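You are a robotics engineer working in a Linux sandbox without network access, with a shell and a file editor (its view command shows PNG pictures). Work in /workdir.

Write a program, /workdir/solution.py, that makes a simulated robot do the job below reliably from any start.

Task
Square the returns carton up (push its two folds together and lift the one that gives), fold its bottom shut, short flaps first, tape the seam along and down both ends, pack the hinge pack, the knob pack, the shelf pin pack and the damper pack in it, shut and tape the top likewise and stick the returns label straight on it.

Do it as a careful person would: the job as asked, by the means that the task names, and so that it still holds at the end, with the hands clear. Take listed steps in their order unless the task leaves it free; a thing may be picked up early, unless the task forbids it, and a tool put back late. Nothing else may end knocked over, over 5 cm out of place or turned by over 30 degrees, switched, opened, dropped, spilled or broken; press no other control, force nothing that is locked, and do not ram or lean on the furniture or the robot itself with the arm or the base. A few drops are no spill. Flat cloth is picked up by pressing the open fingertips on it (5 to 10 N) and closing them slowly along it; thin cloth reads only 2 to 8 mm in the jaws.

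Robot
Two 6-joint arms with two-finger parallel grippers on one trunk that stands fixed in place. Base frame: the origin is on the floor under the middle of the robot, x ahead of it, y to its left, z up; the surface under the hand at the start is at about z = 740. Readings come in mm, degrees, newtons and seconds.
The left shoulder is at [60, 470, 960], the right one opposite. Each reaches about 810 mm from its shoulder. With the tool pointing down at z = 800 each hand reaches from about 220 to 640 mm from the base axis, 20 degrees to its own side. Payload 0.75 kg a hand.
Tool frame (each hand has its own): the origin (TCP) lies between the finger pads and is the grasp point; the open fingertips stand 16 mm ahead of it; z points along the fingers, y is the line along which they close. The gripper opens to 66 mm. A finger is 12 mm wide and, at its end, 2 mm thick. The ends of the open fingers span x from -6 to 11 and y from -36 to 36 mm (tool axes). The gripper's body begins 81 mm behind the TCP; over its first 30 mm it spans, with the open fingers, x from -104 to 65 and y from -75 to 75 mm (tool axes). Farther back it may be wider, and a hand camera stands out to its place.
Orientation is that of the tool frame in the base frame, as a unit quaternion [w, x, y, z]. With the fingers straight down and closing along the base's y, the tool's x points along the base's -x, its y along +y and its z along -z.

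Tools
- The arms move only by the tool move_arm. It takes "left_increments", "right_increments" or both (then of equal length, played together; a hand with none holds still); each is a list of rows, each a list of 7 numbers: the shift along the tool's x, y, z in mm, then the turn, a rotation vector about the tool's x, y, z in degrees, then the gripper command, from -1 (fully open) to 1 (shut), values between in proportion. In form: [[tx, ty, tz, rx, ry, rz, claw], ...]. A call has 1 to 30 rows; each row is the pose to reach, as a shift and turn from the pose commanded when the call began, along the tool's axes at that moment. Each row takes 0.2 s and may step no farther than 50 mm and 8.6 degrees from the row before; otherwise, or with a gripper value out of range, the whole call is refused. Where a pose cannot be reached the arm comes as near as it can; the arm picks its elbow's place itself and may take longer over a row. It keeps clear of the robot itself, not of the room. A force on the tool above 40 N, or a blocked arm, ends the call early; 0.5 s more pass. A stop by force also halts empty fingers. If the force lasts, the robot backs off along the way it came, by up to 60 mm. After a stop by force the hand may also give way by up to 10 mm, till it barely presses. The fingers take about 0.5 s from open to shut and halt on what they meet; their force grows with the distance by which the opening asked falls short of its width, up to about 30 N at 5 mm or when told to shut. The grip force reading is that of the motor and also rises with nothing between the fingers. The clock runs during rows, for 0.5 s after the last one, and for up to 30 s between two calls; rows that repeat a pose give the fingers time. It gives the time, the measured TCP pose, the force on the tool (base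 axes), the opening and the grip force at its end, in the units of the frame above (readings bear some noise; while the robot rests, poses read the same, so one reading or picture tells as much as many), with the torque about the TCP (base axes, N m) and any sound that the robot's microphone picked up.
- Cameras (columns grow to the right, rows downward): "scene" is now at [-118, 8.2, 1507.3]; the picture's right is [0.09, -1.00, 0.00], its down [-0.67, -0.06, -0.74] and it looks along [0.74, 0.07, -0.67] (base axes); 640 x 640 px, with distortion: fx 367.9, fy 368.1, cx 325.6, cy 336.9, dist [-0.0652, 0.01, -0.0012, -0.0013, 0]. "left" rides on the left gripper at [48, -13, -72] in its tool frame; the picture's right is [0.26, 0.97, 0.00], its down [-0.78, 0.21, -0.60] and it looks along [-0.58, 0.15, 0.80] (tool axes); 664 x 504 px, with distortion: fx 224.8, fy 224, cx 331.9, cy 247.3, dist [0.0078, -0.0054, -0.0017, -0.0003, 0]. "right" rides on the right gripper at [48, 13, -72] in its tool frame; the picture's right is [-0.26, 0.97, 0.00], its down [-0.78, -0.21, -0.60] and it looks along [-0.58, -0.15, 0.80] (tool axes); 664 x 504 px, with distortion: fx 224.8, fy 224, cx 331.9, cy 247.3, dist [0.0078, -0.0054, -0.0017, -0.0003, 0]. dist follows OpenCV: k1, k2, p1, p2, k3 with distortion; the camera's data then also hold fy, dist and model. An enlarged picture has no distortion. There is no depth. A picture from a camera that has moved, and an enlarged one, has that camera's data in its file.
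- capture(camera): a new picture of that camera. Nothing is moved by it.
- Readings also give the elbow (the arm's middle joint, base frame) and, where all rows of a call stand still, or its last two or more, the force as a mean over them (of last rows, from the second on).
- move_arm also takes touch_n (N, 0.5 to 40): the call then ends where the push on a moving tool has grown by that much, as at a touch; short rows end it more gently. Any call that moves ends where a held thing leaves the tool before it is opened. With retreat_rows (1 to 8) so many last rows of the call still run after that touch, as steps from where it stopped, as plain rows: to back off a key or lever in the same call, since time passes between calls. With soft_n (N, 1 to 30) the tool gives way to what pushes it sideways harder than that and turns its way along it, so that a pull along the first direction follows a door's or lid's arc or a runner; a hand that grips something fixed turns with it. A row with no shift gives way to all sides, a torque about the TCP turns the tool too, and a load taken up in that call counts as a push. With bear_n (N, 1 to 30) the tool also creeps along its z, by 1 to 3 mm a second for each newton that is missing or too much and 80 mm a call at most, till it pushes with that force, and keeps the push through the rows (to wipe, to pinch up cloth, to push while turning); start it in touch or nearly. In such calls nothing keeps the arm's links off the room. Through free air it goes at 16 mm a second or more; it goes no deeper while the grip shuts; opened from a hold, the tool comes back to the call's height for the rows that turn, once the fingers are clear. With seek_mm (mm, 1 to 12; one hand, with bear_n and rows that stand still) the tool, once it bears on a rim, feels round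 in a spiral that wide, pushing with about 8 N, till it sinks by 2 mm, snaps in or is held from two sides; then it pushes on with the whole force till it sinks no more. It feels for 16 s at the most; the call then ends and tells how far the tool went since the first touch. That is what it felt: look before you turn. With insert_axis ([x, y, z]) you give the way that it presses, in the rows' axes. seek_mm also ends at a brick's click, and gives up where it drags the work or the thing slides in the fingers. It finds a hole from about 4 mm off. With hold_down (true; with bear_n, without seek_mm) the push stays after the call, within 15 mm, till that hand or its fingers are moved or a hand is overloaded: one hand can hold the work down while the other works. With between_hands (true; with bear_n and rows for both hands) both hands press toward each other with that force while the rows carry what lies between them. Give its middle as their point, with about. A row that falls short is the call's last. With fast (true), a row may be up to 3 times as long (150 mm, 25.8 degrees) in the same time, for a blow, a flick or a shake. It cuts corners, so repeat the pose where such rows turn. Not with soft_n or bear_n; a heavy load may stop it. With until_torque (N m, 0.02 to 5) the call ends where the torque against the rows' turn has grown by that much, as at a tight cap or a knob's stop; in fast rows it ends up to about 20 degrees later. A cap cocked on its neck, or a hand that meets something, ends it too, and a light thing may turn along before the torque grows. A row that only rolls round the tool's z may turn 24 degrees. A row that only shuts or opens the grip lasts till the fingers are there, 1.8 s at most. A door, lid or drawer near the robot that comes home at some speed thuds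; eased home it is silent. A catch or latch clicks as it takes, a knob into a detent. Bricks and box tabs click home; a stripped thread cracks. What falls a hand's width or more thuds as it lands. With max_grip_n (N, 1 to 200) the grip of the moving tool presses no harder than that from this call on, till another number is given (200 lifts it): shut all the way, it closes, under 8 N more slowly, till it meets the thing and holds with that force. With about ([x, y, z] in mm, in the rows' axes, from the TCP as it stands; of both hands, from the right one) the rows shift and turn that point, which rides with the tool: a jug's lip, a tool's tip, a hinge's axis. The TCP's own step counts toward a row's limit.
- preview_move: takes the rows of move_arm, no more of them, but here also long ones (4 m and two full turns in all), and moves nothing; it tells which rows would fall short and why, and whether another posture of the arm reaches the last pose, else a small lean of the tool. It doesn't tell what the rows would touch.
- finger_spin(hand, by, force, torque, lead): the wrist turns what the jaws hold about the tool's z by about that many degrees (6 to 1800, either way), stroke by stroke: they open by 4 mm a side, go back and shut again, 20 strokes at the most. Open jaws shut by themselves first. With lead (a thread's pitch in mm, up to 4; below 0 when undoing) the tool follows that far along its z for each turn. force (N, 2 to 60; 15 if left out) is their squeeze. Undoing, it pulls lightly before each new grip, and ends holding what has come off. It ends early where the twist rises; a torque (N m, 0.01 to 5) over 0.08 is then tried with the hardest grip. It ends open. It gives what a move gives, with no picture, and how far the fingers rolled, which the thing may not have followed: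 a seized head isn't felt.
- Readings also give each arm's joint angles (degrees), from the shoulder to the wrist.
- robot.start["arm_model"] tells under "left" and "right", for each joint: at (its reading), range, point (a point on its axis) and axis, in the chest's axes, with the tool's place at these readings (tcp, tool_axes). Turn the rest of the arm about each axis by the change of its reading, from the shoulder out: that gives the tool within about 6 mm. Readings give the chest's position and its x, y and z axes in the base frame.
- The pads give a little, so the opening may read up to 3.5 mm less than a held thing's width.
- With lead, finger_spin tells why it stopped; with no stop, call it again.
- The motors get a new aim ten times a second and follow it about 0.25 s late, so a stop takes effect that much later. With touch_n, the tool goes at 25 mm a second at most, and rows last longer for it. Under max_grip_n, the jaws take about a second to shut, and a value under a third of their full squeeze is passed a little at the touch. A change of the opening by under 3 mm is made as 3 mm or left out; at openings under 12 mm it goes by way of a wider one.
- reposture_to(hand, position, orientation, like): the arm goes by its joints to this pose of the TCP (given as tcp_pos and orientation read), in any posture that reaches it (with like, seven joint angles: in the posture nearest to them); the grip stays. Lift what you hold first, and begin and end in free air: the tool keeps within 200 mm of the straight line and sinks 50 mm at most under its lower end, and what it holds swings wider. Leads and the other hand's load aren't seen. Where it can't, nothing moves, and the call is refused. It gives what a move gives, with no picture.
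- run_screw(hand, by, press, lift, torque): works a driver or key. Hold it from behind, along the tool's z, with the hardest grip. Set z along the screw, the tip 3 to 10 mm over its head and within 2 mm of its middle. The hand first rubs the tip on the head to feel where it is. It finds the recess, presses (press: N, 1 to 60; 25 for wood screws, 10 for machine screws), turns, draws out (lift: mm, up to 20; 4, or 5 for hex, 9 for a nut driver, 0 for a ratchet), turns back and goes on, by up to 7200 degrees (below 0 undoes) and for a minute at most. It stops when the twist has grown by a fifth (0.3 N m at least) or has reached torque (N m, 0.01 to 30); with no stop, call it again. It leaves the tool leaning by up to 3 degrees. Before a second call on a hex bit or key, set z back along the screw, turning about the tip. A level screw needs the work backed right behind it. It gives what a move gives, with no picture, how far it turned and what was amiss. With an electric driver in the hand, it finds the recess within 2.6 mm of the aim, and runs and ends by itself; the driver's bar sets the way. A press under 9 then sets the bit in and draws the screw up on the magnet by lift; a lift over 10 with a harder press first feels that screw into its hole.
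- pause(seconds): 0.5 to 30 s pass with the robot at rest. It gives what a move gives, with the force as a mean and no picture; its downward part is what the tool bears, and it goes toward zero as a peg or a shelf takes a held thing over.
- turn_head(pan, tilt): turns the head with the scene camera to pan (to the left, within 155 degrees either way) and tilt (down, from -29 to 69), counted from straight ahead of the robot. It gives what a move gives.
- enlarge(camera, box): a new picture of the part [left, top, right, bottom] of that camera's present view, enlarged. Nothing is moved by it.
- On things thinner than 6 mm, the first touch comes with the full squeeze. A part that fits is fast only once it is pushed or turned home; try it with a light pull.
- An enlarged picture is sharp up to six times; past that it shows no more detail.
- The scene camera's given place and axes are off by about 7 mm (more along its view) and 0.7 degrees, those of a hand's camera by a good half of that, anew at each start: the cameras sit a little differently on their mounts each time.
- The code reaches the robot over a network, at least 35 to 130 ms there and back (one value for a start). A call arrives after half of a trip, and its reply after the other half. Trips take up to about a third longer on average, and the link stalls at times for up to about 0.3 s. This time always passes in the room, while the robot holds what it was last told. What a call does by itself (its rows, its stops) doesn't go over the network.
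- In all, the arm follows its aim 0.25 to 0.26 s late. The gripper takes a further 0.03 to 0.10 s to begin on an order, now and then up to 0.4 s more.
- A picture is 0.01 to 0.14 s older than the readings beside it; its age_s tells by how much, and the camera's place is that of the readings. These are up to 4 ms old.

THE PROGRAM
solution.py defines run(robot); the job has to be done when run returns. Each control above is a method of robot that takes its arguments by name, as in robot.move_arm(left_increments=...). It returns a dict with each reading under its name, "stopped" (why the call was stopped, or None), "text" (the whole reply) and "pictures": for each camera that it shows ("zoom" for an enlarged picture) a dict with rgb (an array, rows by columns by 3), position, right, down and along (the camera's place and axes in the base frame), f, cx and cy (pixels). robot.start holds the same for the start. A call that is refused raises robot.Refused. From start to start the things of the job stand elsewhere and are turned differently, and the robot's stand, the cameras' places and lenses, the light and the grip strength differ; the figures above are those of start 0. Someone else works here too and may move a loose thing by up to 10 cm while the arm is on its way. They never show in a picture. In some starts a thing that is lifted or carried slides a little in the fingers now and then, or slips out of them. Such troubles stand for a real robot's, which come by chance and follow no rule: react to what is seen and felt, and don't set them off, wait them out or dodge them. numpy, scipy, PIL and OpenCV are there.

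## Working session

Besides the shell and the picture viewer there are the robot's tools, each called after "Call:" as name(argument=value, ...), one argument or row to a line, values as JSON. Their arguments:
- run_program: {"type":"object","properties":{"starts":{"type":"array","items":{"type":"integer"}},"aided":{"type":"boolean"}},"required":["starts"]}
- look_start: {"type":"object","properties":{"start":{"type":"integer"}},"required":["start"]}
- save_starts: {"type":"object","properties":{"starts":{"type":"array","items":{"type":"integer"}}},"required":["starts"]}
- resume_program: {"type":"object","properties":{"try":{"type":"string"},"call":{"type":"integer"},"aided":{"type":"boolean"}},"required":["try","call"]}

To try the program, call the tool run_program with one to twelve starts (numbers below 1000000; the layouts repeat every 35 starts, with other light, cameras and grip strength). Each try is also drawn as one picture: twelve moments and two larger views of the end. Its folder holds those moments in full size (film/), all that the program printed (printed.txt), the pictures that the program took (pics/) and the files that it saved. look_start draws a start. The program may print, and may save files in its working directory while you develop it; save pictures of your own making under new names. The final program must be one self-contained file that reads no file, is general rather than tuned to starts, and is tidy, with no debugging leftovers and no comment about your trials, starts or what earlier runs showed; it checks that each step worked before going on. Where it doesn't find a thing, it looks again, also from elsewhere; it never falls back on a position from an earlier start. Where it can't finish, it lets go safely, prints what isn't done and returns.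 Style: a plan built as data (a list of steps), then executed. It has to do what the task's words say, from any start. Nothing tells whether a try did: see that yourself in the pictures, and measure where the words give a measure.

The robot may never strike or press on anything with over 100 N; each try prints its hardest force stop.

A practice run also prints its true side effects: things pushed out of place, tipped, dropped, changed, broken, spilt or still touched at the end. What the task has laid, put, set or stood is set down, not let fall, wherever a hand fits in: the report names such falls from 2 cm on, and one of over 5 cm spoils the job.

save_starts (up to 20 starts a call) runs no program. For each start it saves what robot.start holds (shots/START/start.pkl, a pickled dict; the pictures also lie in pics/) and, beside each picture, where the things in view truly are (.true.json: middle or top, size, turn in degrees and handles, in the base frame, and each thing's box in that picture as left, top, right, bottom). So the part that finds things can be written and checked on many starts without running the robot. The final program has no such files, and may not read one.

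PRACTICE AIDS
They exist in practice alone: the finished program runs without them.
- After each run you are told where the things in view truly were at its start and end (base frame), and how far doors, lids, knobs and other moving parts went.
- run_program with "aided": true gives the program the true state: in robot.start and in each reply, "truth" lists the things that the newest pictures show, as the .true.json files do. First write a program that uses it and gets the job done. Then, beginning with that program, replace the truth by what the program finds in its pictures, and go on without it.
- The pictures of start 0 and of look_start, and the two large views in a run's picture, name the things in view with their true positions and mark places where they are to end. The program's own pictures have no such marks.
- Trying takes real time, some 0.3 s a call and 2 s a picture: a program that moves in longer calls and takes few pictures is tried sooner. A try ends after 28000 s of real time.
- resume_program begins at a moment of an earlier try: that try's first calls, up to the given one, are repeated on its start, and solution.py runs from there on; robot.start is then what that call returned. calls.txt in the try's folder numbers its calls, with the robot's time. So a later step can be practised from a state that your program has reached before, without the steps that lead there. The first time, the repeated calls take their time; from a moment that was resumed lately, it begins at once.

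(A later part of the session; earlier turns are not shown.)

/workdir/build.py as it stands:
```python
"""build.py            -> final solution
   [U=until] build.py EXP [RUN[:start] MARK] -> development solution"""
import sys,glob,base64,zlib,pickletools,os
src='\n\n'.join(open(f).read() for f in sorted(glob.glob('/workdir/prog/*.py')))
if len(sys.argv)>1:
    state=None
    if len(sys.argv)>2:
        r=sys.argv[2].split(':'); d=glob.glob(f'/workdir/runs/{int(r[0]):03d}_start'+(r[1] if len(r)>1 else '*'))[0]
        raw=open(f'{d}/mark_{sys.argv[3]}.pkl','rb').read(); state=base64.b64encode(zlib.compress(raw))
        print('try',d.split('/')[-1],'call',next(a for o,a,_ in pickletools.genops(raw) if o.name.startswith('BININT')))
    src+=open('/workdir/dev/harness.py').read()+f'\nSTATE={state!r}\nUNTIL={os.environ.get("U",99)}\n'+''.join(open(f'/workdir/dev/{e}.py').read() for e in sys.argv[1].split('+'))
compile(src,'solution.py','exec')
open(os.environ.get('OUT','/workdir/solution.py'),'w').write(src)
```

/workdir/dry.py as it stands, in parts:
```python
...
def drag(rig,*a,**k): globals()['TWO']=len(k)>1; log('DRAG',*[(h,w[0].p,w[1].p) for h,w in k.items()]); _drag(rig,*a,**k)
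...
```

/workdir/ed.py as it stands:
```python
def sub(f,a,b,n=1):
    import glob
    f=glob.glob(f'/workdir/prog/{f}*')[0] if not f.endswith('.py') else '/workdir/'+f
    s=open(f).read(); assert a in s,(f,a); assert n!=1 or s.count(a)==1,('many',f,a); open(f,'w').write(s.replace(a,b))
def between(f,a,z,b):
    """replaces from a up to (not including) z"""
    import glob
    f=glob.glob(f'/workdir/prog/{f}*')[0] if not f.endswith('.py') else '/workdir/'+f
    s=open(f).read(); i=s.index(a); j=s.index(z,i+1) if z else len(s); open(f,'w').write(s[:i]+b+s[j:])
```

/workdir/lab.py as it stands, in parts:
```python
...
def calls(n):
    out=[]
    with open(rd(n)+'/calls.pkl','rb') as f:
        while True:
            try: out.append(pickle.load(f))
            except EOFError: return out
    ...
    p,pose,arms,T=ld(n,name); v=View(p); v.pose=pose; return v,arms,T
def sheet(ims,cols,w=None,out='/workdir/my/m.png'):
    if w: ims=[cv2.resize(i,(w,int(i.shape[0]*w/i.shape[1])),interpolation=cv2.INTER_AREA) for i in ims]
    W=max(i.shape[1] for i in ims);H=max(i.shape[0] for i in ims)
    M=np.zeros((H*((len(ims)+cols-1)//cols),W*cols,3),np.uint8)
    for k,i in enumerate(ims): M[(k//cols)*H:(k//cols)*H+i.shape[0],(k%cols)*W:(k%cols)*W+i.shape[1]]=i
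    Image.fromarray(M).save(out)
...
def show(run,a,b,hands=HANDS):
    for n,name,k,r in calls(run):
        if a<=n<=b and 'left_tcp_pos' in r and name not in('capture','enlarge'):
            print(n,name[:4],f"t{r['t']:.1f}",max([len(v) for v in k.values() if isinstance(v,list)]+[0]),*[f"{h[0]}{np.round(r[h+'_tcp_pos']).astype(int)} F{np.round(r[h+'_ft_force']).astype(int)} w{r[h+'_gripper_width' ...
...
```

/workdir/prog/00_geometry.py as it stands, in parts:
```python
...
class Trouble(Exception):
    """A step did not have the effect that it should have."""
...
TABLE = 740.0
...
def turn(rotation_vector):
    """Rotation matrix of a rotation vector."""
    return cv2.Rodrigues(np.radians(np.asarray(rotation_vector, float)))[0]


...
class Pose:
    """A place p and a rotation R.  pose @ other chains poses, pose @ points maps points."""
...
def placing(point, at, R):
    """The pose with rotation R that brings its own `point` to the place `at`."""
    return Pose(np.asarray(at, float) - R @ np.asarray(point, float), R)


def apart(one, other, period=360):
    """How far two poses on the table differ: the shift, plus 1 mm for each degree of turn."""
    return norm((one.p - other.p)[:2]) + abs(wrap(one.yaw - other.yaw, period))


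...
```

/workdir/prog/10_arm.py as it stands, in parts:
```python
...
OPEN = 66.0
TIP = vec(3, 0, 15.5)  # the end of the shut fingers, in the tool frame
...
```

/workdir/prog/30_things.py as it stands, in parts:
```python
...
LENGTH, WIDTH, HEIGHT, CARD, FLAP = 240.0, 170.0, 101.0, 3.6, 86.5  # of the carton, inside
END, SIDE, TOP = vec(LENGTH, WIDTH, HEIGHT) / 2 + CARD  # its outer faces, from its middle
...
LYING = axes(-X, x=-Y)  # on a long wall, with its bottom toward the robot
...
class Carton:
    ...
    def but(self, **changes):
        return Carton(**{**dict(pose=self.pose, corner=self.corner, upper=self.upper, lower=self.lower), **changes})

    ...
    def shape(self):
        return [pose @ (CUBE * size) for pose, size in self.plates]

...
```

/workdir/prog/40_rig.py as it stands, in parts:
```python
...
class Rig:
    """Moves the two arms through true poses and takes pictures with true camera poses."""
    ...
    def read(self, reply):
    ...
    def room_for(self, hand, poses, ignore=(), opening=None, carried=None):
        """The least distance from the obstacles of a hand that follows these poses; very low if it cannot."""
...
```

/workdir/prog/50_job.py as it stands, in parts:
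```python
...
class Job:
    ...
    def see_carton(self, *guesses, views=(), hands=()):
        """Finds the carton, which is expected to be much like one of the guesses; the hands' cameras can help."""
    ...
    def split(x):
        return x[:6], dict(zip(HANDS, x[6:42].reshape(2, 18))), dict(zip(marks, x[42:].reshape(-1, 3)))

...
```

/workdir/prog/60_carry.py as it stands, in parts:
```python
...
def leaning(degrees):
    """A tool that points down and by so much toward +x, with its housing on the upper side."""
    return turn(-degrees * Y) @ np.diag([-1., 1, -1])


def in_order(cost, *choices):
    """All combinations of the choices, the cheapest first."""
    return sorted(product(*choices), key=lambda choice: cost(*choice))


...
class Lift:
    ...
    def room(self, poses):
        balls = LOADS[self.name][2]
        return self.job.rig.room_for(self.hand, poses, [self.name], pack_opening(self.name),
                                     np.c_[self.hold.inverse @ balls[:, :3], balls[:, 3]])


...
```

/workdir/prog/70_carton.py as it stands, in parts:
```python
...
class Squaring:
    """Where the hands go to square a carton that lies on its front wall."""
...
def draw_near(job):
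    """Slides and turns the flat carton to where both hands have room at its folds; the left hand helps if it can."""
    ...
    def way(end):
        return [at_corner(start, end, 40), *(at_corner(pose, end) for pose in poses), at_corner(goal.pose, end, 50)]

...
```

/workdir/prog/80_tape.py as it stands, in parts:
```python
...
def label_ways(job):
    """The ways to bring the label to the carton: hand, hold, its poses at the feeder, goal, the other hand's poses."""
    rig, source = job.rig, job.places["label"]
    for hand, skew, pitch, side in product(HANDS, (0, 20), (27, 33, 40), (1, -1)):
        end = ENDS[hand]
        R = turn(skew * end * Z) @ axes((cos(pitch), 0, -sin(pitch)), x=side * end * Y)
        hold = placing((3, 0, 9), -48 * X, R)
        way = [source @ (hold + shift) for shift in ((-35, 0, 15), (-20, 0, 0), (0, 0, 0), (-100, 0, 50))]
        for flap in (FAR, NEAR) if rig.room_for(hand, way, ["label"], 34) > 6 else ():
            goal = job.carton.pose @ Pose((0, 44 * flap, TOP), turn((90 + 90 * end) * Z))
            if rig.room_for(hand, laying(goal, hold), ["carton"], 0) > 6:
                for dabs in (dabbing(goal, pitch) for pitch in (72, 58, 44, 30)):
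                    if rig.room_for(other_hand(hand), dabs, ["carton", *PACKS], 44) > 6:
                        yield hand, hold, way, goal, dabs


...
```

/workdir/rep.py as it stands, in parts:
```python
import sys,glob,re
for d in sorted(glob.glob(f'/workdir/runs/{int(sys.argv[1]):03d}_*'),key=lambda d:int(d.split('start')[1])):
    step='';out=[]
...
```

```bash
cd /workdir && python3 - <<'E'
from ed import *
between('70','def draw_near(job):','def square_up','''def draw_near(job):
    """Slides and turns the flat carton to where both hands have room at its folds; the left hand helps if it can."""
    def touch(pose, along, lean=0, heading=0):
        tip = (*(pose @ (along * X))[:2], TABLE + 10 + along / 50 + lean / 12)
        return placing(TIP, tip, turn(heading * Z) @ leaning(lean))

    def suits_left(way):
        return job.rig.room_for("left", [way[0] + 50 * Z, *way, way[1] + 60 * Z], ["carton", "table"], 30) > 5

    middle = Pose(job.spots["turning"] @ (X * WIDTH / 2), LYING)
    places = (middle + (x, y, 0) for x, y in in_order(np.hypot, range(-48, 37, 12), range(-60, 37, 12)))
    goal = max(places, key=lambda place: min(Squaring(job.carton.but(pose=place)).room(job), 25))
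    for _ in range(5):
        ends = job.see_carton().pose, goal
        askew = abs(ends[0].yaw - goal.yaw) > (11 if job.again else 6)
        if not askew and apart(*ends) < (50 if Squaring(job.carton).room(job) > 10 else 18):
            return
        lefts = ([touch(end, along, lean, -60) for end in ends]
                 for lean, along in product((40, 30, 20), (-140, -165, -185)))
        left = askew and next(filter(suits_left, lefts), None)
        if left:
            drag(job.rig, 30, 12, left=left, right=[touch(end, 140) for end in ends])
        else:
            along = 140 if askew and apart(*ends, 1) < 25 else 0
            drag(job.rig, OPEN, 14, right=[touch(end, along, heading=end.yaw + 90) + 3 * Z for end in ends])
    raise Trouble("the flat carton does not come along")


''')
E
python3 dry.py all | grep -v "^[0-9]* c[0-9]*d[0-9] END"; U=5 python3 build.py p 68:140 2
```

```text
17 c7d1 12:swing label20.0; END #444 t1238
19 c7d1 4:swing stand11.0; END #454 t1291
22 c8d0 4:swing stand11.0; END #450 t1260
23 c7d2 4:swing stand12.0; END #463 t1314
24 c5d1 4:swing stand22.0; END #426 t1186
32 c6d1 4:swing stand20.0; END #436 t1209
try 068_start140 call 61
```

Call:
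resume_program(
  try="068_start140",
  call=61,
  aided=true,
)

```text
start 140: the program ran to its end; ended at 242 s after 39 calls; force stops 0; side effects: none; picture: runs/069_start140/film.png
truly, at the start (base frame, mm): returns carton middle [450.0, -65.0, 742.0], turned -90.0 degrees; hinge pack middle [348.0, 120.0, 759.0], turned -171.0 degrees; returns carton inside top [405.0, -65.0, 828.0], turned -90.0 degrees; knob pack middle [331.0, 227.0, 758.0], turned 142.0 degrees; shelf pin pack middle [495.0, 147.0, 755.0], turned -100.0 degrees; damper pack middle [528.0, 309.0, 756.0], turned 36.0 degrees; returns label middle [595.0, 180.0, 815.0], turned -90.0 degrees; returns carton front bottom flap middle [356.0, -65.0, 742.0], turned to 0.0 degrees (shut 90.0, open 0.0); returns carton left bottom flap middle [360.0, -30.0, 749.0], turned to 0.0 degrees (shut 90.0, open 0.0); returns carton back bottom flap middle [356.0, -235.0, 752.0], turned to 0.0 degrees (shut 90.0, open 0.0); returns carton left wall middle [450.0, -30.0, 749.0], turned to 2.0 degrees (shut 90.0, open 0.0); returns carton back wall middle [450.0, -235.0, 752.0], turned to 178.0 degrees (shut 90.0, open 0.0); label feeder middle [621.0, 180.0, 777.0], turned -90.0 degrees; returns carton left top flap middle [540.0, -30.0, 749.0], turned to 0.0 degrees (shut 90.0, open 0.0); returns carton front top flap middle [544.0, -65.0, 742.0], turned to 0.0 degrees (shut 90.0, open 0.0); returns carton back top flap middle [544.0, -235.0, 752.0], turned to 0.0 degrees (shut 90.0, open 0.0)
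truly, at the end (base frame, mm): returns carton middle [302.0, -24.0, 876.0], turned -87.0 degrees; hinge pack middle [444.0, 291.0, 759.0], turned 90.0 degrees; returns carton inside top [388.0, -19.0, 921.0], turned -87.0 degrees; knob pack middle [331.0, 227.0, 758.0], turned 142.0 degrees; shelf pin pack middle [355.0, 303.0, 755.0], turned 133.0 degrees; damper pack middle [528.0, 309.0, 756.0], turned 36.0 degrees; returns label middle [595.0, 180.0, 815.0], turned -90.0 degrees; returns carton right wall middle [395.0, -153.0, 876.0], turned to 82.1 degrees (shut 90.0, open 0.0); returns carton left wall middle [382.0, 91.0, 876.0], turned to 82.1 degrees (shut 90.0, open 0.0); returns carton right bottom flap middle [395.0, -153.0, 966.0], turned to -0.0 degrees (shut 90.0, open 0.0); returns carton left bottom flap middle [382.0, 91.0, 966.0], turned to -0.0 degrees (shut 90.0, open 0.0); returns carton right top flap middle [395.0, -153.0, 787.0], turned to -0.0 degrees (shut 90.0, open 0.0); returns carton left top flap middle [382.0, 91.0, 787.0], turned to -0.0 degrees (shut 90.0, open 0.0); returns carton back wall middle [475.0, -38.0, 876.0], turned to 97.9 degrees (shut 90.0, open 0.0); returns carton back bottom flap middle [475.0, -38.0, 970.0], turned to 0.1 degrees (shut 90.0, open 0.0); returns carton back top flap middle [474.0, -38.0, 783.0], turned to 0.4 degrees (shut 90.0, open 0.0)
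truly, parts that move: returns carton front bottom flap turns from 90 (shut) to 0 (open) degrees: 0 at the start, 0 to 0 on the way, 0 at the end; returns carton left bottom flap turns from 90 (shut) to 0 (open) degrees: 0 at the start, 0 to 0 on the way, -0 at the end; returns carton back bottom flap turns from 90 (shut) to 0 (open) degrees: 0 at the start, 0 to 0.1 on the way, 0.1 at the end; returns carton left wall turns from 90 (shut) to 0 (open) degrees: 2 at the start, 2 to 116.9 on the way, 82.1 at the end; returns carton back wall turns from 90 (shut) to 0 (open) degrees: 178 at the start, 63.1 to 178 on the way, 97.9 at the end; returns carton left top flap turns from 90 (shut) to 0 (open) degrees: 0 at the start, 0 to 0 on the way, -0 at the end; returns carton front top flap turns from 90 (shut) to 0 (open) degrees: 0 at the start, 0 to 0.1 on the way, 0.1 at the end; returns carton back top flap turns from 90 (shut) to 0 (open) degrees: 0 at the start, 0 to 0.4 on the way, 0.4 at the end
```

```bash
cd /workdir && cut -c1-150 runs/069*/log.txt; cat > dev/noleft.py <<'E'
_rf = Rig.room_for
Rig.room_for = lambda s, hand, poses, ignore=(), opening=None, carried=None: -99 if opening == 30 else _rf(s, hand, poses, ignore, opening, carried)
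E
U=5 python3 build.py p+noleft 68:144 2
```

```text
-2 draw the flat carton within reach #61 t155
  #62 carton (449,-151,-90) c3 [1,0,1,0] err(-0.7,-0.6,-0.3) c2 [0,0,0,0]
  #66 feel right 1.4
  #69 carton (389,-193,-91) c3 [1,-0,1,1] err(-1.7,0.5,0.1) c2 [0,0,0,0]
-3 square the carton up #69 t173
  #70 carton (389,-193,-91) c3 [1,-0,1,1] err(-1.3,0.4,0.1) c2 [0,0,0,0]
  #73 carton (388,-193,-91) c3 [1,0,1,1] err(-2.1,0.7,0.2) c2 [0,0,0,0]
  #75 feel left 4.3
  #77 feel right -1.0
  #83 carton (395,-148,-90) c57 [0,0,1,1] err(4.3,-3.7,-0.3) c56 [0,0,0,0]
  #87 carton (394,-116,-91) c93 [-0,-0,1,0] err(-0.4,-0.8,-0.6) c93 [0,0,0,0]
-4 stand it bottom up #87 t214
  #100 carton (387,-31,-86) c82 [0,-1,0,0] err(-1.1,-0.2,1.0) c82 [0,0,0,0]
END #100 t241
try 068_start144 call 62
```

Call:
resume_program(
  try="068_start144",
  call=62,
  aided=true,
)

```text
start 144: the program ran to its end; ended at 309 s after 84 calls; force stops 0; side effects: none; picture: runs/070_start144/film.png
truly, at the start (base frame, mm): returns carton middle [398.0, -188.0, 742.0], turned -62.0 degrees; hinge pack middle [335.0, 48.0, 759.0], turned -98.0 degrees; returns carton inside top [359.0, -209.0, 828.0], turned -62.0 degrees; knob pack middle [408.0, 293.0, 758.0], turned 26.0 degrees; shelf pin pack middle [337.0, 160.0, 755.0], turned 142.0 degrees; damper pack middle [439.0, 63.0, 756.0], turned 120.0 degrees; returns label middle [584.0, 176.0, 815.0], turned -85.0 degrees; returns carton back wall middle [477.0, -339.0, 752.0], turned to 178.0 degrees (shut 90.0, open 0.0); returns carton back bottom flap middle [394.0, -382.0, 752.0], turned to 0.0 degrees (shut 90.0, open 0.0); returns carton back top flap middle [560.0, -295.0, 752.0], turned to 0.0 degrees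 (shut 90.0, open 0.0); returns carton left wall middle [382.0, -157.0, 749.0], turned to 2.0 degrees (shut 90.0, open 0.0); returns carton front bottom flap middle [315.0, -232.0, 742.0], turned to 0.0 degrees (shut 90.0, open 0.0); returns carton front top flap middle [482.0, -145.0, 742.0], turned to 0.0 degrees (shut 90.0, open 0.0); returns carton left bottom flap middle [302.0, -199.0, 749.0], turned to 0.0 degrees (shut 90.0, open 0.0); returns carton left top flap middle [462.0, -116.0, 749.0], turned to 0.0 degrees (shut 90.0, open 0.0); red tape gun middle [474.0, -576.0, 769.0], turned 10.0 degrees
truly, at the end (base frame, mm): returns carton middle [303.0, -25.0, 876.0], turned -88.0 degrees; hinge pack middle [506.0, 310.0, 759.0], turned 91.0 degrees; returns carton inside top [390.0, -22.0, 921.0], turned -88.0 degrees; knob pack middle [389.0, 356.0, 758.0], turned 25.0 degrees; shelf pin pack middle [337.0, 160.0, 755.0], turned 142.0 degrees; damper pack middle [298.0, 306.0, 756.0], turned -89.0 degrees; returns label middle [584.0, 176.0, 815.0], turned -85.0 degrees; returns carton right wall middle [394.0, -153.0, 876.0], turned to 83.7 degrees (shut 90.0, open 0.0); returns carton left wall middle [386.0, 91.0, 876.0], turned to 83.7 degrees (shut 90.0, open 0.0); returns carton right bottom flap middle [393.0, -153.0, 966.0], turned to -0.0 degrees (shut 90.0, open 0.0); returns carton left bottom flap middle [386.0, 91.0, 966.0], turned to 0.0 degrees (shut 90.0, open 0.0); returns carton left top flap middle [386.0, 91.0, 787.0], turned to -0.0 degrees (shut 90.0, open 0.0); returns carton right top flap middle [393.0, -153.0, 787.0], turned to 0.0 degrees (shut 90.0, open 0.0); returns carton back wall middle [476.0, -38.0, 876.0], turned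 to 96.3 degrees (shut 90.0, open 0.0); returns carton back bottom flap middle [476.0, -38.0, 970.0], turned to 0.1 degrees (shut 90.0, open 0.0); label feeder middle [609.0, 178.0, 777.0], turned -85.0 degrees
truly, parts that move: returns carton back wall turns from 90 (shut) to 0 (open) degrees: 178 at the start, 61.5 to 178 on the way, 96.3 at the end; returns carton back bottom flap turns from 90 (shut) to 0 (open) degrees: 0 at the start, 0 to 0.1 on the way, 0.1 at the end; returns carton back top flap turns from 90 (shut) to 0 (open) degrees: 0 at the start, 0 to 0.3 on the way, 0.3 at the end; returns carton left wall turns from 90 (shut) to 0 (open) degrees: 2 at the start, 2 to 118.5 on the way, 83.7 at the end; returns carton front bottom flap turns from 90 (shut) to 0 (open) degrees: 0 at the start, 0 to 0.6 on the way, 0.5 at the end; returns carton front top flap turns from 90 (shut) to 0 (open) degrees: 0 at the start, 0 to 0.1 on the way, 0.1 at the end; returns carton left bottom flap turns from 90 (shut) to 0 (open) degrees: 0 at the start, 0 to 0 on the way, 0 at the end; returns carton left top flap turns from 90 (shut) to 0 (open) degrees: 0 at the start, 0 to 0 on the way, -0 at the end
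draw the flat carton within reach: the flat carton does not come along
```

```bash
cd /workdir && cut -c1-150 runs/070*/log.txt; grep -n -B4 -A14 "row 17" runs/068_start142/log.txt | cut -c1-130 | sed -n 1,22p; cat > my/t.py <<'E'
exec(open('/workdir/lab.py').read())
C=calls((68,142)); n=[c[0] for c in C if c[3].get('stopped')][0]
show((68,142),n-3,n+1,'left')
E
python3 my/t.py
```

```text
-2 draw the flat carton within reach #62 t158
  #63 carton (433,-265,-62) c0 [2,0,-2,1] err(-4.6,-1.7,-0.3) c2 [0,0,0,0]
  #67 feel right -0.7
  #70 carton (400,-232,-64) c1 [2,0,-1,1] err(-3.9,-1.1,0.6) c2 [0,0,0,0]
  #76 feel right -6.8
  #79 carton (370,-236,-82) c1 [3,1,-3,1] err(-4.9,-0.6,0.3) c2 [0,0,0,0]
  #85 feel right -6.4
  #88 carton (369,-236,-82) c1 [3,2,-3,1] err(-5.6,-0.8,-0.2) c2 [0,0,0,0]
  #94 feel right -6.4
  #97 carton (369,-236,-82) c1 [3,2,-3,1] err(-5.7,-1.0,-0.2) c2 [0,0,0,0]
  #103 feel right -6.3
PRINT draw the flat carton within reach: the flat carton does not come along
  #109 carton (369,-236,-82) c1 [3,3,-4,1] err(-5.8,-1.0,-0.3) c2 [0,0,0,0]
  #110 tape gun (615,-596,11) err(-7.1,4.7,0.8)
  #111 hinge pack (503,310,90) err(-3.2,-0.4,-0.6)
  #112 knob pack (387,357,25) err(-1.7,0.8,0.0)
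  #113 shelf pin pack (334,160,141) err(-2.5,-0.1,-0.6)
  #114 damper pack (297,307,90) err(-1.5,1.4,-1.0)
  #115 carton (369,-236,-82) c1 [3,3,-4,1] err(-5.9,-1.0,-0.3) c2 [0,0,0,0]
-3 square the carton up #115 t233
  #116 carton (369,-236,-82) c1 [4,3,-4,1] err(-5.9,-0.9,-0.3) c2 [0,0,0,0]
  #119 carton (369,-236,-82) c1 [4,3,-4,1] err(-6.0,-1.0,-0.3) c2 [0,0,0,0]
  #121 feel left 3.9
  #123 feel right -2.6
  #129 carton (364,-190,-82) c59 [2,4,-3,1] err(-0.8,-3.4,0.8) c57 [0,0,0,0]
  #133 carton (358,-158,-84) c95 [2,1,-5,0] err(-4.4,-1.8,-0.3) c95 [0,0,0,0]
-4 stand it bottom up #133 t279
  #146 carton (388,-33,-88) c83 [2,-0,-0,1] err(-1.8,-1.5,0.4) c84 [0,0,0,0]
END #146 t308
24-  #70 damper pack (368,185,93) None
25-  #73 shelf pin pack (575,-227,130) None
26-  #81 shelf pin pack (279,80,-160) None
27-  #85 shelf pin pack (277,81,-160) None
28:#89 move_arm: heard: thud stopped in row 17 (left hand): the held thing left the tool; the commanded pose is now the measured o
29:PRINT make room for the carton: a move ended early (stopped in row 17 (left hand): the held thing left the tool; the commanded 
30-  #96 carton (288,-270,-96) c3 [-0,-0,-0,0] None
31-  #97 tape gun (520,-654,10) None
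32-  #98 hinge pack (297,307,-90) None
33-  #99 knob pack (259,183,3) None
34-  #100 shelf pin pack (388,305,89) None
35-  #101 damper pack (368,185,93) None
36--2 draw the flat carton within reach #101 t224
37-  #102 carton (288,-270,-96) c3 [-0,-0,-0,0] None
38-  #105 feel left 4.1
39-  #108 feel right 1.0
40-  #111 carton (378,-235,-91) c3 [2,1,0,0] None
41--3 square the carton up #111 t248
42-  #112 carton (378,-235,-91) c3 [2,1,-0,0] None
43-  #115 carton (377,-234,-91) c3 [3,1,-0,0] None
86 move t206.0 7 l[273  77 760] F[-1  0  2] w61.2 g0.1  
87 move t208.2 3 l[272  77 760] F[ 2 -2  9] w44.1 g12.3  
88 move t209.9 5 l[274  75 821] F[ 0 -1 -5] w44.1 g11.9  
89 move t215.3 17 l[384 300 822] F[0 0 0] w9.6 g0.0 stopped in row 17 (left hand): the held thing left the tool; the comma thud
90 repo t216.1 7 l[384 300 822] F[ 2 -1 -1] w0.0 g25.5  
```

```bash
cd /workdir && cat > ends.py <<'E'
"""ends.py RUN: the last enlarged picture of each try, side by side"""
import sys,glob,cv2,numpy as np
ims=[]
for d in sorted(glob.glob(f'/workdir/runs/{int(sys.argv[1]):03d}_*'),key=lambda d:int(d.split('start')[1])):
    f=sorted(glob.glob(d+'/pics/*_zoom.png'),key=lambda f:int(f.split('/')[-1].split('_')[0]))[-1]
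    im=cv2.imread(f); h=im.shape[0]; im=cv2.resize(im[h//5:-h//5,h//5:-h//5],(300,300),interpolation=cv2.INTER_AREA)
    cv2.putText(im,d.split('start')[1],(4,20),0,.7,(0,255,255),2); ims.append(im)
ims+=[ims[0]*0]*(-len(ims)%4)
cv2.imwrite('/workdir/my/m.png',np.vstack([np.hstack(ims[k:k+4]) for k in range(0,len(ims),4)]))
E
python3 ends.py 68
```

```text
(no output)
```

View /workdir/my/m.png

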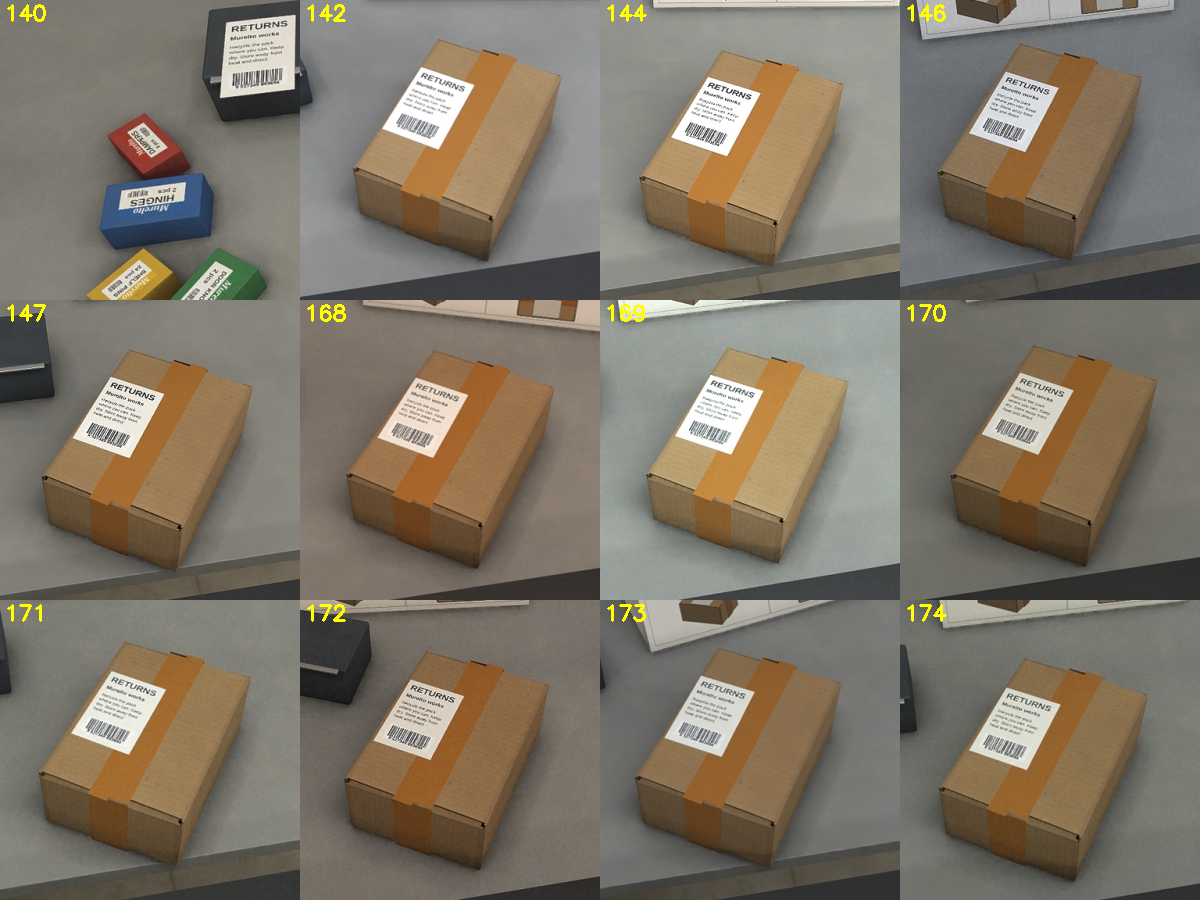

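```bash
cd /workdir && python3 - <<'E'
from ed import *
sub('80','(0, 44 * flap, TOP)','(0, 42 * flap, TOP)')
E
python3 build.py p; python3 dry.py 5 26 19
```

```text
5 c8d4 END #485 t1362
26 c6d2 END #447 t1254
19 c7d1 4:swing stand11.0; END #454 t1291
```

Call:
run_program(
  starts=[175,176,178,180,183,184,185,186,187,189,201,197],
)

```text
start 175: the program ran to its end; ended at 1142 s after 475 calls; force stops 0; side effects: none; picture: runs/071_start175/film.png
truly, at the start (base frame, mm): returns carton middle [450.0, -65.0, 742.0], turned -90.0 degrees; hinge pack middle [348.0, 120.0, 759.0], turned -171.0 degrees; returns carton inside top [405.0, -65.0, 828.0], turned -90.0 degrees; knob pack middle [331.0, 227.0, 758.0], turned 142.0 degrees; shelf pin pack middle [495.0, 147.0, 755.0], turned -100.0 degrees; damper pack middle [528.0, 309.0, 756.0], turned 36.0 degrees; returns label middle [595.0, 180.0, 815.0], turned -90.0 degrees; returns carton front bottom flap middle [356.0, -65.0, 742.0], turned to 0.0 degrees (shut 90.0, open 0.0); returns carton left bottom flap middle [360.0, -30.0, 749.0], turned to 0.0 degrees (shut 90.0, open 0.0); returns carton back bottom flap middle [356.0, -235.0, 752.0], turned to 0.0 degrees (shut 90.0, open 0.0); returns carton left wall middle [450.0, -30.0, 749.0], turned to 2.0 degrees (shut 90.0, open 0.0); returns carton back wall middle [450.0, -235.0, 752.0], turned to 178.0 degrees (shut 90.0, open 0.0); label feeder middle [621.0, 180.0, 777.0], turned -90.0 degrees; returns carton left top flap middle [540.0, -30.0, 749.0], turned to 0.0 degrees (shut 90.0, open 0.0); returns carton front top flap middle [544.0, -65.0, 742.0], turned to 0.0 degrees (shut 90.0, open 0.0); returns carton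 back top flap middle [544.0, -235.0, 752.0], turned to 0.0 degrees (shut 90.0, open 0.0)
truly, at the end (base frame, mm): returns carton middle [446.0, -67.0, 792.0], turned -34.0 degrees; returns label middle [422.0, -107.0, 845.0], turned -124.0 degrees; red tape gun middle [471.0, -527.0, 769.0], turned 11.0 degrees; returns carton back top flap middle [378.0, -179.0, 843.0], turned to 90.1 degrees (shut 90.0, open 0.0); returns carton right top flap middle [464.0, -187.0, 839.0], turned to 90.0 degrees (shut 90.0, open 0.0); returns carton back wall middle [354.0, -215.0, 792.0], turned to 92.3 degrees (shut 90.0, open 0.0); returns carton right wall middle [500.0, -210.0, 792.0], turned to 87.7 degrees (shut 90.0, open 0.0)
truly, parts that move: returns carton front bottom flap turns from 90 (shut) to 0 (open) degrees: 0 at the start, -1.5 to 90.3 on the way, 90 at the end; returns carton left bottom flap turns from 90 (shut) to 0 (open) degrees: 0 at the start, 0 to 103.5 on the way, 89.7 at the end; returns carton back bottom flap turns from 90 (shut) to 0 (open) degrees: 0 at the start, -1.5 to 90.3 on the way, 90 at the end; returns carton left wall turns from 90 (shut) to 0 (open) degrees: 2 at the start, 2 to 118 on the way, 87.7 at the end; returns carton back wall turns from 90 (shut) to 0 (open) degrees: 178 at the start, 62 to 178 on the way, 92.3 at the end; returns carton left top flap turns from 90 (shut) to 0 (open) degrees: 0 at the start, 0 to 104 on the way, 90 at the end; returns carton front top flap turns from 90 (shut) to 0 (open) degrees: 0 at the start, 0 to 90.3 on the way, 90.3 at the end; returns carton back top flap turns from 90 (shut) to 0 (open) degrees: 0 at the start, -1.7 to 90.3 on the way, 90.1 at the end

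start 176: the program ran to its end; ended at 1085 s after 515 calls; force stops 0; side effects: none; picture: runs/071_start176/film.png
truly, at the start (base frame, mm): hinge pack middle [349.0, 91.0, 759.0], turned -108.0 degrees; returns carton inside top [390.0, -152.0, 828.0], turned -85.0 degrees; knob pack middle [336.0, 215.0, 758.0], turned 22.0 degrees; shelf pin pack middle [470.0, 78.0, 755.0], turned 24.0 degrees; damper pack middle [534.0, 251.0, 756.0], turned 80.0 degrees; returns label middle [619.0, 117.0, 815.0], turned -98.0 degrees; returns carton front bottom flap middle [341.0, -156.0, 742.0], turned to 0.0 degrees (shut 90.0, open 0.0); returns carton left bottom flap middle [342.0, -121.0, 749.0], turned to 0.0 degrees (shut 90.0, open 0.0); returns carton left wall middle [431.0, -114.0, 749.0], turned to 2.0 degrees (shut 90.0, open 0.0); returns carton back bottom flap middle [355.0, -326.0, 752.0], turned to 0.0 degrees (shut 90.0, open 0.0); returns carton back wall middle [448.0, -318.0, 752.0], turned to 178.0 degrees (shut 90.0, open 0.0); returns carton left top flap middle [521.0, -106.0, 749.0], turned to 0.0 degrees (shut 90.0, open 0.0); returns carton front top flap middle [528.0, -141.0, 742.0], turned to 0.0 degrees (shut 90.0, open 0.0); returns carton back top flap middle [542.0, -310.0, 752.0], turned to 0.0 degrees (shut 90.0, open 0.0); red tape gun middle [474.0, -576.0, 769.0], turned 10.0 degrees
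truly, at the end (base frame, mm): returns carton middle [480.0, -24.0, 792.0], turned -89.0 degrees; hinge pack middle [292.0, 309.0, 759.0], turned 91.0 degrees; returns carton inside top [393.0, -26.0, 748.0], turned -89.0 degrees; knob pack middle [336.0, 215.0, 758.0], turned 22.0 degrees; shelf pin pack middle [383.0, 308.0, 755.0], turned -90.0 degrees; damper pack middle [534.0, 251.0, 756.0], turned 80.0 degrees; returns label middle [619.0, 117.0, 815.0], turned -98.0 degrees; returns carton front top flap middle [479.0, -24.0, 886.0], turned to 0.8 degrees (shut 90.0, open 0.0); returns carton back top flap middle [307.0, -34.0, 886.0], turned to 0.2 degrees (shut 90.0, open 0.0); returns carton left top flap middle [391.0, 93.0, 882.0], turned to -0.0 degrees (shut 90.0, open 0.0); returns carton right top flap middle [396.0, -151.0, 882.0], turned to -0.0 degrees (shut 90.0, open 0.0); returns carton back wall middle [306.0, -34.0, 792.0], turned to 92.3 degrees (shut 90.0, open 0.0); returns carton left wall middle [391.0, 93.0, 792.0], turned to 87.7 degrees (shut 90.0, open 0.0); returns carton right wall middle [395.0, -151.0, 792.0], turned to 87.7 degrees (shut 90.0, open 0.0); returns carton front bottom flap middle [437.0, -25.0, 742.0], turned to 90.2 degrees (shut 90.0, open 0.0); returns carton back bottom flap middle [350.0, -33.0, 742.0], turned to 90.2 degrees (shut 90.0, open 0.0)
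truly, parts that move: returns carton front bottom flap turns from 90 (shut) to 0 (open) degrees: 0 at the start, -1 to 90.3 on the way, 90.2 at the end; returns carton left bottom flap turns from 90 (shut) to 0 (open) degrees: 0 at the start, 0 to 104.3 on the way, 89.9 at the end; returns carton left wall turns from 90 (shut) to 0 (open) degrees: 2 at the start, 2 to 118.8 on the way, 87.7 at the end; returns carton back bottom flap turns from 90 (shut) to 0 (open) degrees: 0 at the start, -1.3 to 90.3 on the way, 90.2 at the end; returns carton back wall turns from 90 (shut) to 0 (open) degrees: 178 at the start, 61.2 to 178 on the way, 92.3 at the end; returns carton left top flap turns from 90 (shut) to 0 (open) degrees: 0 at the start, 0 to 0 on the way, -0 at the end; returns carton front top flap turns from 90 (shut) to 0 (open) degrees: 0 at the start, 0 to 4.9 on the way, 0.8 at the end; returns carton back top flap turns from 90 (shut) to 0 (open) degrees: 0 at the start, -1.5 to 2.7 on the way, 0.2 at the end
pack the hinge pack: a move ended early (stopped in row 5 (left hand): the held thing left the tool; the commanded pose is now the measured one)
pack the hinge pack: a move ended early (stopped in row 5 (left hand): the held thing left the tool; the commanded pose is now the measured one)
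pack the hinge pack: there is no way to put the hinge pack in the carton
pack the hinge pack: there is no way to put the hinge pack in the carton
pack the hinge pack: a move ended early (stopped in row 5 (left hand): the held thing left the tool; the commanded pose is now the measured one)
pack the hinge pack: there is no way to put the hinge pack in the carton

start 178: the program ran to its end; ended at 1262 s after 531 calls; force stops 0; side effects: none; picture: runs/071_start178/film.png
truly, at the start (base frame, mm): returns carton middle [359.0, -182.0, 742.0], turned -79.0 degrees; hinge pack middle [302.0, 74.0, 759.0], turned 171.0 degrees; returns carton inside top [316.0, -190.0, 828.0], turned -79.0 degrees; knob pack middle [288.0, 230.0, 758.0], turned -104.0 degrees; shelf pin pack middle [472.0, 35.0, 755.0], turned -146.0 degrees; damper pack middle [421.0, 130.0, 756.0], turned -74.0 degrees; returns label middle [547.0, 151.0, 815.0], turned -85.0 degrees; returns carton back wall middle [391.0, -349.0, 752.0], turned to 178.0 degrees (shut 90.0, open 0.0); returns carton back top flap middle [483.0, -331.0, 752.0], turned to 0.0 degrees (shut 90.0, open 0.0); returns carton left wall middle [353.0, -147.0, 749.0], turned to 2.0 degrees (shut 90.0, open 0.0); returns carton front top flap middle [452.0, -164.0, 742.0], turned to 0.0 degrees (shut 90.0, open 0.0); returns carton left top flap middle [441.0, -131.0, 749.0], turned to 0.0 degrees (shut 90.0, open 0.0); returns carton back bottom flap middle [299.0, -366.0, 752.0], turned to 0.0 degrees (shut 90.0, open 0.0); returns carton front bottom flap middle [267.0, -200.0, 742.0], turned to 0.0 degrees (shut 90.0, open 0.0); returns carton left bottom flap middle [264.0, -164.0, 749.0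], turned to 0.0 degrees (shut 90.0, open 0.0); label feeder middle [573.0, 153.0, 777.0], turned -85.0 degrees
truly, at the end (base frame, mm): returns carton middle [438.0, -71.0, 792.0], turned -35.0 degrees; returns label middle [417.0, -109.0, 845.0], turned -124.0 degrees; red tape gun middle [417.0, -627.0, 769.0], turned 10.0 degrees; returns carton back top flap middle [368.0, -181.0, 843.0], turned to 90.2 degrees (shut 90.0, open 0.0); returns carton right top flap middle [454.0, -190.0, 839.0], turned to 90.0 degrees (shut 90.0, open 0.0); returns carton back wall middle [343.0, -216.0, 792.0], turned to 92.3 degrees (shut 90.0, open 0.0); returns carton right wall middle [490.0, -214.0, 792.0], turned to 87.7 degrees (shut 90.0, open 0.0)
truly, parts that move: returns carton back wall turns from 90 (shut) to 0 (open) degrees: 178 at the start, 61.3 to 178 on the way, 92.3 at the end; returns carton back top flap turns from 90 (shut) to 0 (open) degrees: 0 at the start, -1.7 to 90.3 on the way, 90.2 at the end; returns carton left wall turns from 90 (shut) to 0 (open) degrees: 2 at the start, 2 to 118.7 on the way, 87.7 at the end; returns carton front top flap turns from 90 (shut) to 0 (open) degrees: 0 at the start, 0 to 90.3 on the way, 90.3 at the end; returns carton left top flap turns from 90 (shut) to 0 (open) degrees: 0 at the start, 0 to 104.4 on the way, 90 at the end; returns carton back bottom flap turns from 90 (shut) to 0 (open) degrees: 0 at the start, -0.7 to 90.3 on the way, 90 at the end; returns carton front bottom flap turns from 90 (shut) to 0 (open) degrees: 0 at the start, -1 to 90.3 on the way, 90 at the end; returns carton left bottom flap turns from 90 (shut) to 0 (open) degrees: 0 at the start, 0 to 103.3 on the way, 89.7 at the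 end
tape the bottom: a move ended early (stopped in row 26 (right hand): the held thing left the tool; the commanded pose is now the measured one)
tape the top: a move ended early (stopped in row 16 (right hand): the held thing left the tool; the commanded pose is now the measured one)

start 180: the program ran to its end; ended at 259 s after 149 calls; force stops 0; side effects: none; picture: runs/071_start180/film.png
truly, at the start (base frame, mm): returns carton middle [417.0, -259.0, 742.0], turned -61.0 degrees; hinge pack middle [401.0, -61.0, 759.0], turned -106.0 degrees; returns carton inside top [378.0, -280.0, 828.0], turned -61.0 degrees; knob pack middle [385.0, 107.0, 758.0], turned 51.0 degrees; shelf pin pack middle [579.0, -103.0, 755.0], turned -94.0 degrees; damper pack middle [585.0, -16.0, 756.0], turned -90.0 degrees; returns label middle [665.0, -127.0, 815.0], turned -84.0 degrees; returns carton back bottom flap middle [417.0, -453.0, 752.0], turned to 0.0 degrees (shut 90.0, open 0.0); returns carton front bottom flap middle [335.0, -304.0, 742.0], turned to 0.0 degrees (shut 90.0, open 0.0); returns carton left bottom flap middle [321.0, -271.0, 749.0], turned to 0.0 degrees (shut 90.0, open 0.0); returns carton back wall middle [499.0, -408.0, 752.0], turned to 178.0 degrees (shut 90.0, open 0.0); returns carton left wall middle [400.0, -228.0, 749.0], turned to 2.0 degrees (shut 90.0, open 0.0); returns carton back top flap middle [581.0, -362.0, 752.0], turned to 0.0 degrees (shut 90.0, open 0.0); returns carton front top flap middle [499.0, -214.0, 742.0], turned to 0.0 degrees (shut 90.0, open 0.0); returns carton left top flap middle [479.0, -185.0, 749.0], turned to 0.0 degrees (shut 90.0, open 0.0)
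truly, at the end (base frame, mm): returns carton middle [417.0, -259.0, 742.0], turned -61.0 degrees; hinge pack middle [377.0, 306.0, 759.0], turned 91.0 degrees; returns carton inside top [378.0, -280.0, 828.0], turned -61.0 degrees; knob pack middle [288.0, 309.0, 758.0], turned -89.0 degrees; shelf pin pack middle [465.0, 307.0, 755.0], turned 90.0 degrees; damper pack middle [585.0, -16.0, 756.0], turned -90.0 degrees; returns label middle [665.0, -127.0, 815.0], turned -84.0 degrees; returns carton back bottom flap middle [417.0, -453.0, 752.0], turned to 0.0 degrees (shut 90.0, open 0.0); returns carton back wall middle [499.0, -408.0, 752.0], turned to 178.0 degrees (shut 90.0, open 0.0); returns carton front bottom flap middle [335.0, -304.0, 742.0], turned to 0.0 degrees (shut 90.0, open 0.0); returns carton left bottom flap middle [321.0, -271.0, 749.0], turned to 0.0 degrees (shut 90.0, open 0.0); returns carton back top flap middle [581.0, -362.0, 752.0], turned to 0.0 degrees (shut 90.0, open 0.0); returns carton right top flap middle [595.0, -395.0, 745.0], turned to -0.0 degrees (shut 90.0, open 0.0); returns carton left wall middle [400.0, -228.0, 749.0], turned to 2.0 degrees (shut 90.0, open 0.0)
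truly, parts that move: returns carton back bottom flap turns from 90 (shut) to 0 (open) degrees: 0 at the start, 0 to 0 on the way, 0 at the end; returns carton front bottom flap turns from 90 (shut) to 0 (open) degrees: 0 at the start, 0 to 0 on the way, 0 at the end; returns carton left bottom flap turns from 90 (shut) to 0 (open) degrees: 0 at the start, 0 to 0 on the way, 0 at the end; returns carton back wall turns from 90 (shut) to 0 (open) degrees: 178 at the start, 178 to 178 on the way, 178 at the end; returns carton left wall turns from 90 (shut) to 0 (open) degrees: 2 at the start, 2 to 2 on the way, 2 at the end; returns carton back top flap turns from 90 (shut) to 0 (open) degrees: 0 at the start, 0 to 0 on the way, 0 at the end; returns carton front top flap turns from 90 (shut) to 0 (open) degrees: 0 at the start, 0 to 0 on the way, 0 at the end; returns carton left top flap turns from 90 (shut) to 0 (open) degrees: 0 at the start, 0 to 0 on the way, 0 at the end
make room for the carton: there is no way to move the damper pack aside
make room for the carton: there is no way to move the damper pack aside
make room for the carton: there is no way to move the damper pack aside
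make room for the carton: there is no way to move the damper pack aside
make room for the carton: there is no way to move the damper pack aside
make room for the carton: there is no way to move the damper pack aside

start 183: the program ran to its end; ended at 1073 s after 467 calls; force stops 1, the hardest at 40 N; side effects: none; picture: runs/071_start183/film.png
truly, at the start (base frame, mm): returns carton middle [487.0, -149.0, 742.0], turned -87.0 degrees; hinge pack middle [317.0, 81.0, 759.0], turned -83.0 degrees; returns carton inside top [443.0, -151.0, 828.0], turned -87.0 degrees; knob pack middle [522.0, 242.0, 758.0], turned -86.0 degrees; shelf pin pack middle [512.0, 63.0, 755.0], turned -154.0 degrees; damper pack middle [398.0, 224.0, 756.0], turned -142.0 degrees; returns label middle [632.0, 89.0, 815.0], turned -78.0 degrees; returns carton back bottom flap middle [401.0, -323.0, 752.0], turned to 0.0 degrees (shut 90.0, open 0.0); returns carton front bottom flap middle [393.0, -153.0, 742.0], turned to 0.0 degrees (shut 90.0, open 0.0); returns carton back wall middle [495.0, -318.0, 752.0], turned to 178.0 degrees (shut 90.0, open 0.0); returns carton left bottom flap middle [396.0, -118.0, 749.0], turned to 0.0 degrees (shut 90.0, open 0.0); returns carton left wall middle [486.0, -114.0, 749.0], turned to 2.0 degrees (shut 90.0, open 0.0); returns carton back top flap middle [589.0, -314.0, 752.0], turned to 0.0 degrees (shut 90.0, open 0.0); returns carton front top flap middle [581.0, -144.0, 742.0], turned to 0.0 degrees (shut 90.0, open 0.0); returns carton left top flap middle [575.0, -109.0, 749.0], turned to 0.0 degrees (shut 90.0, open 0.0); red tape gun middle [474.0, -576.0, 769.0], turned 10.0 degrees
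truly, at the end (base frame, mm): returns carton middle [447.0, 59.0, 742.0], turned -92.0 degrees; hinge pack middle [295.0, 301.0, 759.0], turned 90.0 degrees; returns carton inside top [402.0, 61.0, 828.0], turned -92.0 degrees; knob pack middle [522.0, 242.0, 758.0], turned -86.0 degrees; shelf pin pack middle [290.0, 210.0, 755.0], turned 100.0 degrees; damper pack middle [398.0, 224.0, 756.0], turned -142.0 degrees; returns label middle [632.0, 89.0, 815.0], turned -78.0 degrees; red tape gun middle [474.0, -576.0, 769.0], turned 10.0 degrees
truly, parts that move: returns carton back bottom flap turns from 90 (shut) to 0 (open) degrees: 0 at the start, 0 to 0.2 on the way, 0.2 at the end; returns carton front bottom flap turns from 90 (shut) to 0 (open) degrees: 0 at the start, 0 to 0.1 on the way, 0.1 at the end; returns carton back wall turns from 90 (shut) to 0 (open) degrees: 178 at the start, 93.2 to 178 on the way, 163.8 at the end; returns carton left bottom flap turns from 90 (shut) to 0 (open) degrees: 0 at the start, 0 to 0.4 on the way, 0.4 at the end; returns carton left wall turns from 90 (shut) to 0 (open) degrees: 2 at the start, 2 to 86.8 on the way, 16.2 at the end; returns carton back top flap turns from 90 (shut) to 0 (open) degrees: 0 at the start, 0 to 0.5 on the way, 0.4 at the end; returns carton front top flap turns from 90 (shut) to 0 (open) degrees: 0 at the start, 0 to 0.3 on the way, 0 at the end; returns carton left top flap turns from 90 (shut) to 0 (open) degrees: 0 at the start, 0 to 1.5 on the way, 0.6 at the end
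square the carton up: a move ended early (stopped in row 6 (right hand): the force on the tool passed its limit at 40 N (the readings are from after the stop); the commanded pose is now the measured one)
stand it bottom up: the carton has not come square
stand it bottom up: the carton is not to be seen as it should be
stand it bottom up: the carton has not come square
stand it bottom up: the carton is not to be seen as it should be
stand it bottom up: the carton is not to be seen as it should be
stand it bottom up: the right hand cannot reach [443. -16. 909.]

start 184: the program ran to its end; ended at 1361 s after 579 calls; force stops 0; side effects: none; picture: runs/071_start184/film.png
truly, at the start (base frame, mm): returns carton middle [427.0, -63.0, 742.0], turned -107.0 degrees; hinge pack middle [273.0, 87.0, 759.0], turned -94.0 degrees; returns carton inside top [385.0, -50.0, 828.0], turned -107.0 degrees; knob pack middle [321.0, 217.0, 758.0], turned 163.0 degrees; shelf pin pack middle [447.0, 145.0, 755.0], turned -165.0 degrees; damper pack middle [484.0, 280.0, 756.0], turned 73.0 degrees; returns label middle [606.0, 58.0, 815.0], turned -73.0 degrees; returns carton back bottom flap middle [288.0, -198.0, 752.0], turned to 0.0 degrees (shut 90.0, open 0.0); returns carton front bottom flap middle [337.0, -36.0, 742.0], turned to 0.0 degrees (shut 90.0, open 0.0); returns carton left bottom flap middle [351.0, -3.0, 749.0], turned to 0.0 degrees (shut 90.0, open 0.0); returns carton back wall middle [378.0, -226.0, 752.0], turned to 178.0 degrees (shut 90.0, open 0.0); returns carton left wall middle [437.0, -30.0, 749.0], turned to 2.0 degrees (shut 90.0, open 0.0); returns carton back top flap middle [468.0, -253.0, 752.0], turned to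 0.0 degrees (shut 90.0, open 0.0); returns carton front top flap middle [517.0, -90.0, 742.0], turned to 0.0 degrees (shut 90.0, open 0.0); returns carton left top flap middle [523.0, -56.0, 749.0], turned to 0.0 degrees (shut 90.0, open 0.0); label feeder middle [631.0, 66.0, 777.0], turned -73.0 degrees
truly, at the end (base frame, mm): returns carton middle [444.0, -64.0, 792.0], turned -35.0 degrees; returns label middle [606.0, 58.0, 815.0], turned -73.0 degrees; red tape gun middle [423.0, -576.0, 769.0], turned 10.0 degrees; returns carton back top flap middle [375.0, -175.0, 843.0], turned to 90.2 degrees (shut 90.0, open 0.0); returns carton right top flap middle [461.0, -183.0, 839.0], turned to 90.0 degrees (shut 90.0, open 0.0); returns carton back wall middle [350.0, -210.0, 792.0], turned to 92.3 degrees (shut 90.0, open 0.0); returns carton right wall middle [497.0, -206.0, 792.0], turned to 87.7 degrees (shut 90.0, open 0.0)
truly, parts that move: returns carton back bottom flap turns from 90 (shut) to 0 (open) degrees: 0 at the start, -0.7 to 90.3 on the way, 90 at the end; returns carton front bottom flap turns from 90 (shut) to 0 (open) degrees: 0 at the start, -0.8 to 90.3 on the way, 90 at the end; returns carton left bottom flap turns from 90 (shut) to 0 (open) degrees: 0 at the start, 0 to 103.5 on the way, 89.7 at the end; returns carton back wall turns from 90 (shut) to 0 (open) degrees: 178 at the start, 62.2 to 178 on the way, 92.3 at the end; returns carton left wall turns from 90 (shut) to 0 (open) degrees: 2 at the start, 2 to 117.8 on the way, 87.7 at the end; returns carton back top flap turns from 90 (shut) to 0 (open) degrees: 0 at the start, -1.8 to 90.3 on the way, 90.2 at the end; returns carton front top flap turns from 90 (shut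) to 0 (open) degrees: 0 at the start, 0 to 90.3 on the way, 90.3 at the end; returns carton left top flap turns from 90 (shut) to 0 (open) degrees: 0 at the start, 0 to 104.4 on the way, 90 at the end
make room for the carton: the shelf pin pack has been moved
tape the bottom: a move ended early (stopped in row 6 (right hand): the held thing left the tool; the commanded pose is now the measured one)
tape the top: a move ended early (stopped in row 23 (right hand): the held thing left the tool; the commanded pose is now the measured one)
stick the label on: the label feeder has been moved
stick the label on: the label feeder has been moved
stick the label on: the label feeder has been moved
stick the label on: the label feeder has been moved
stick the label on: the label feeder has been moved
stick the label on: the label feeder has been moved

start 185: the program ran to its end; ended at 1158 s after 495 calls; force stops 0; side effects: none; picture: runs/071_start185/film.png
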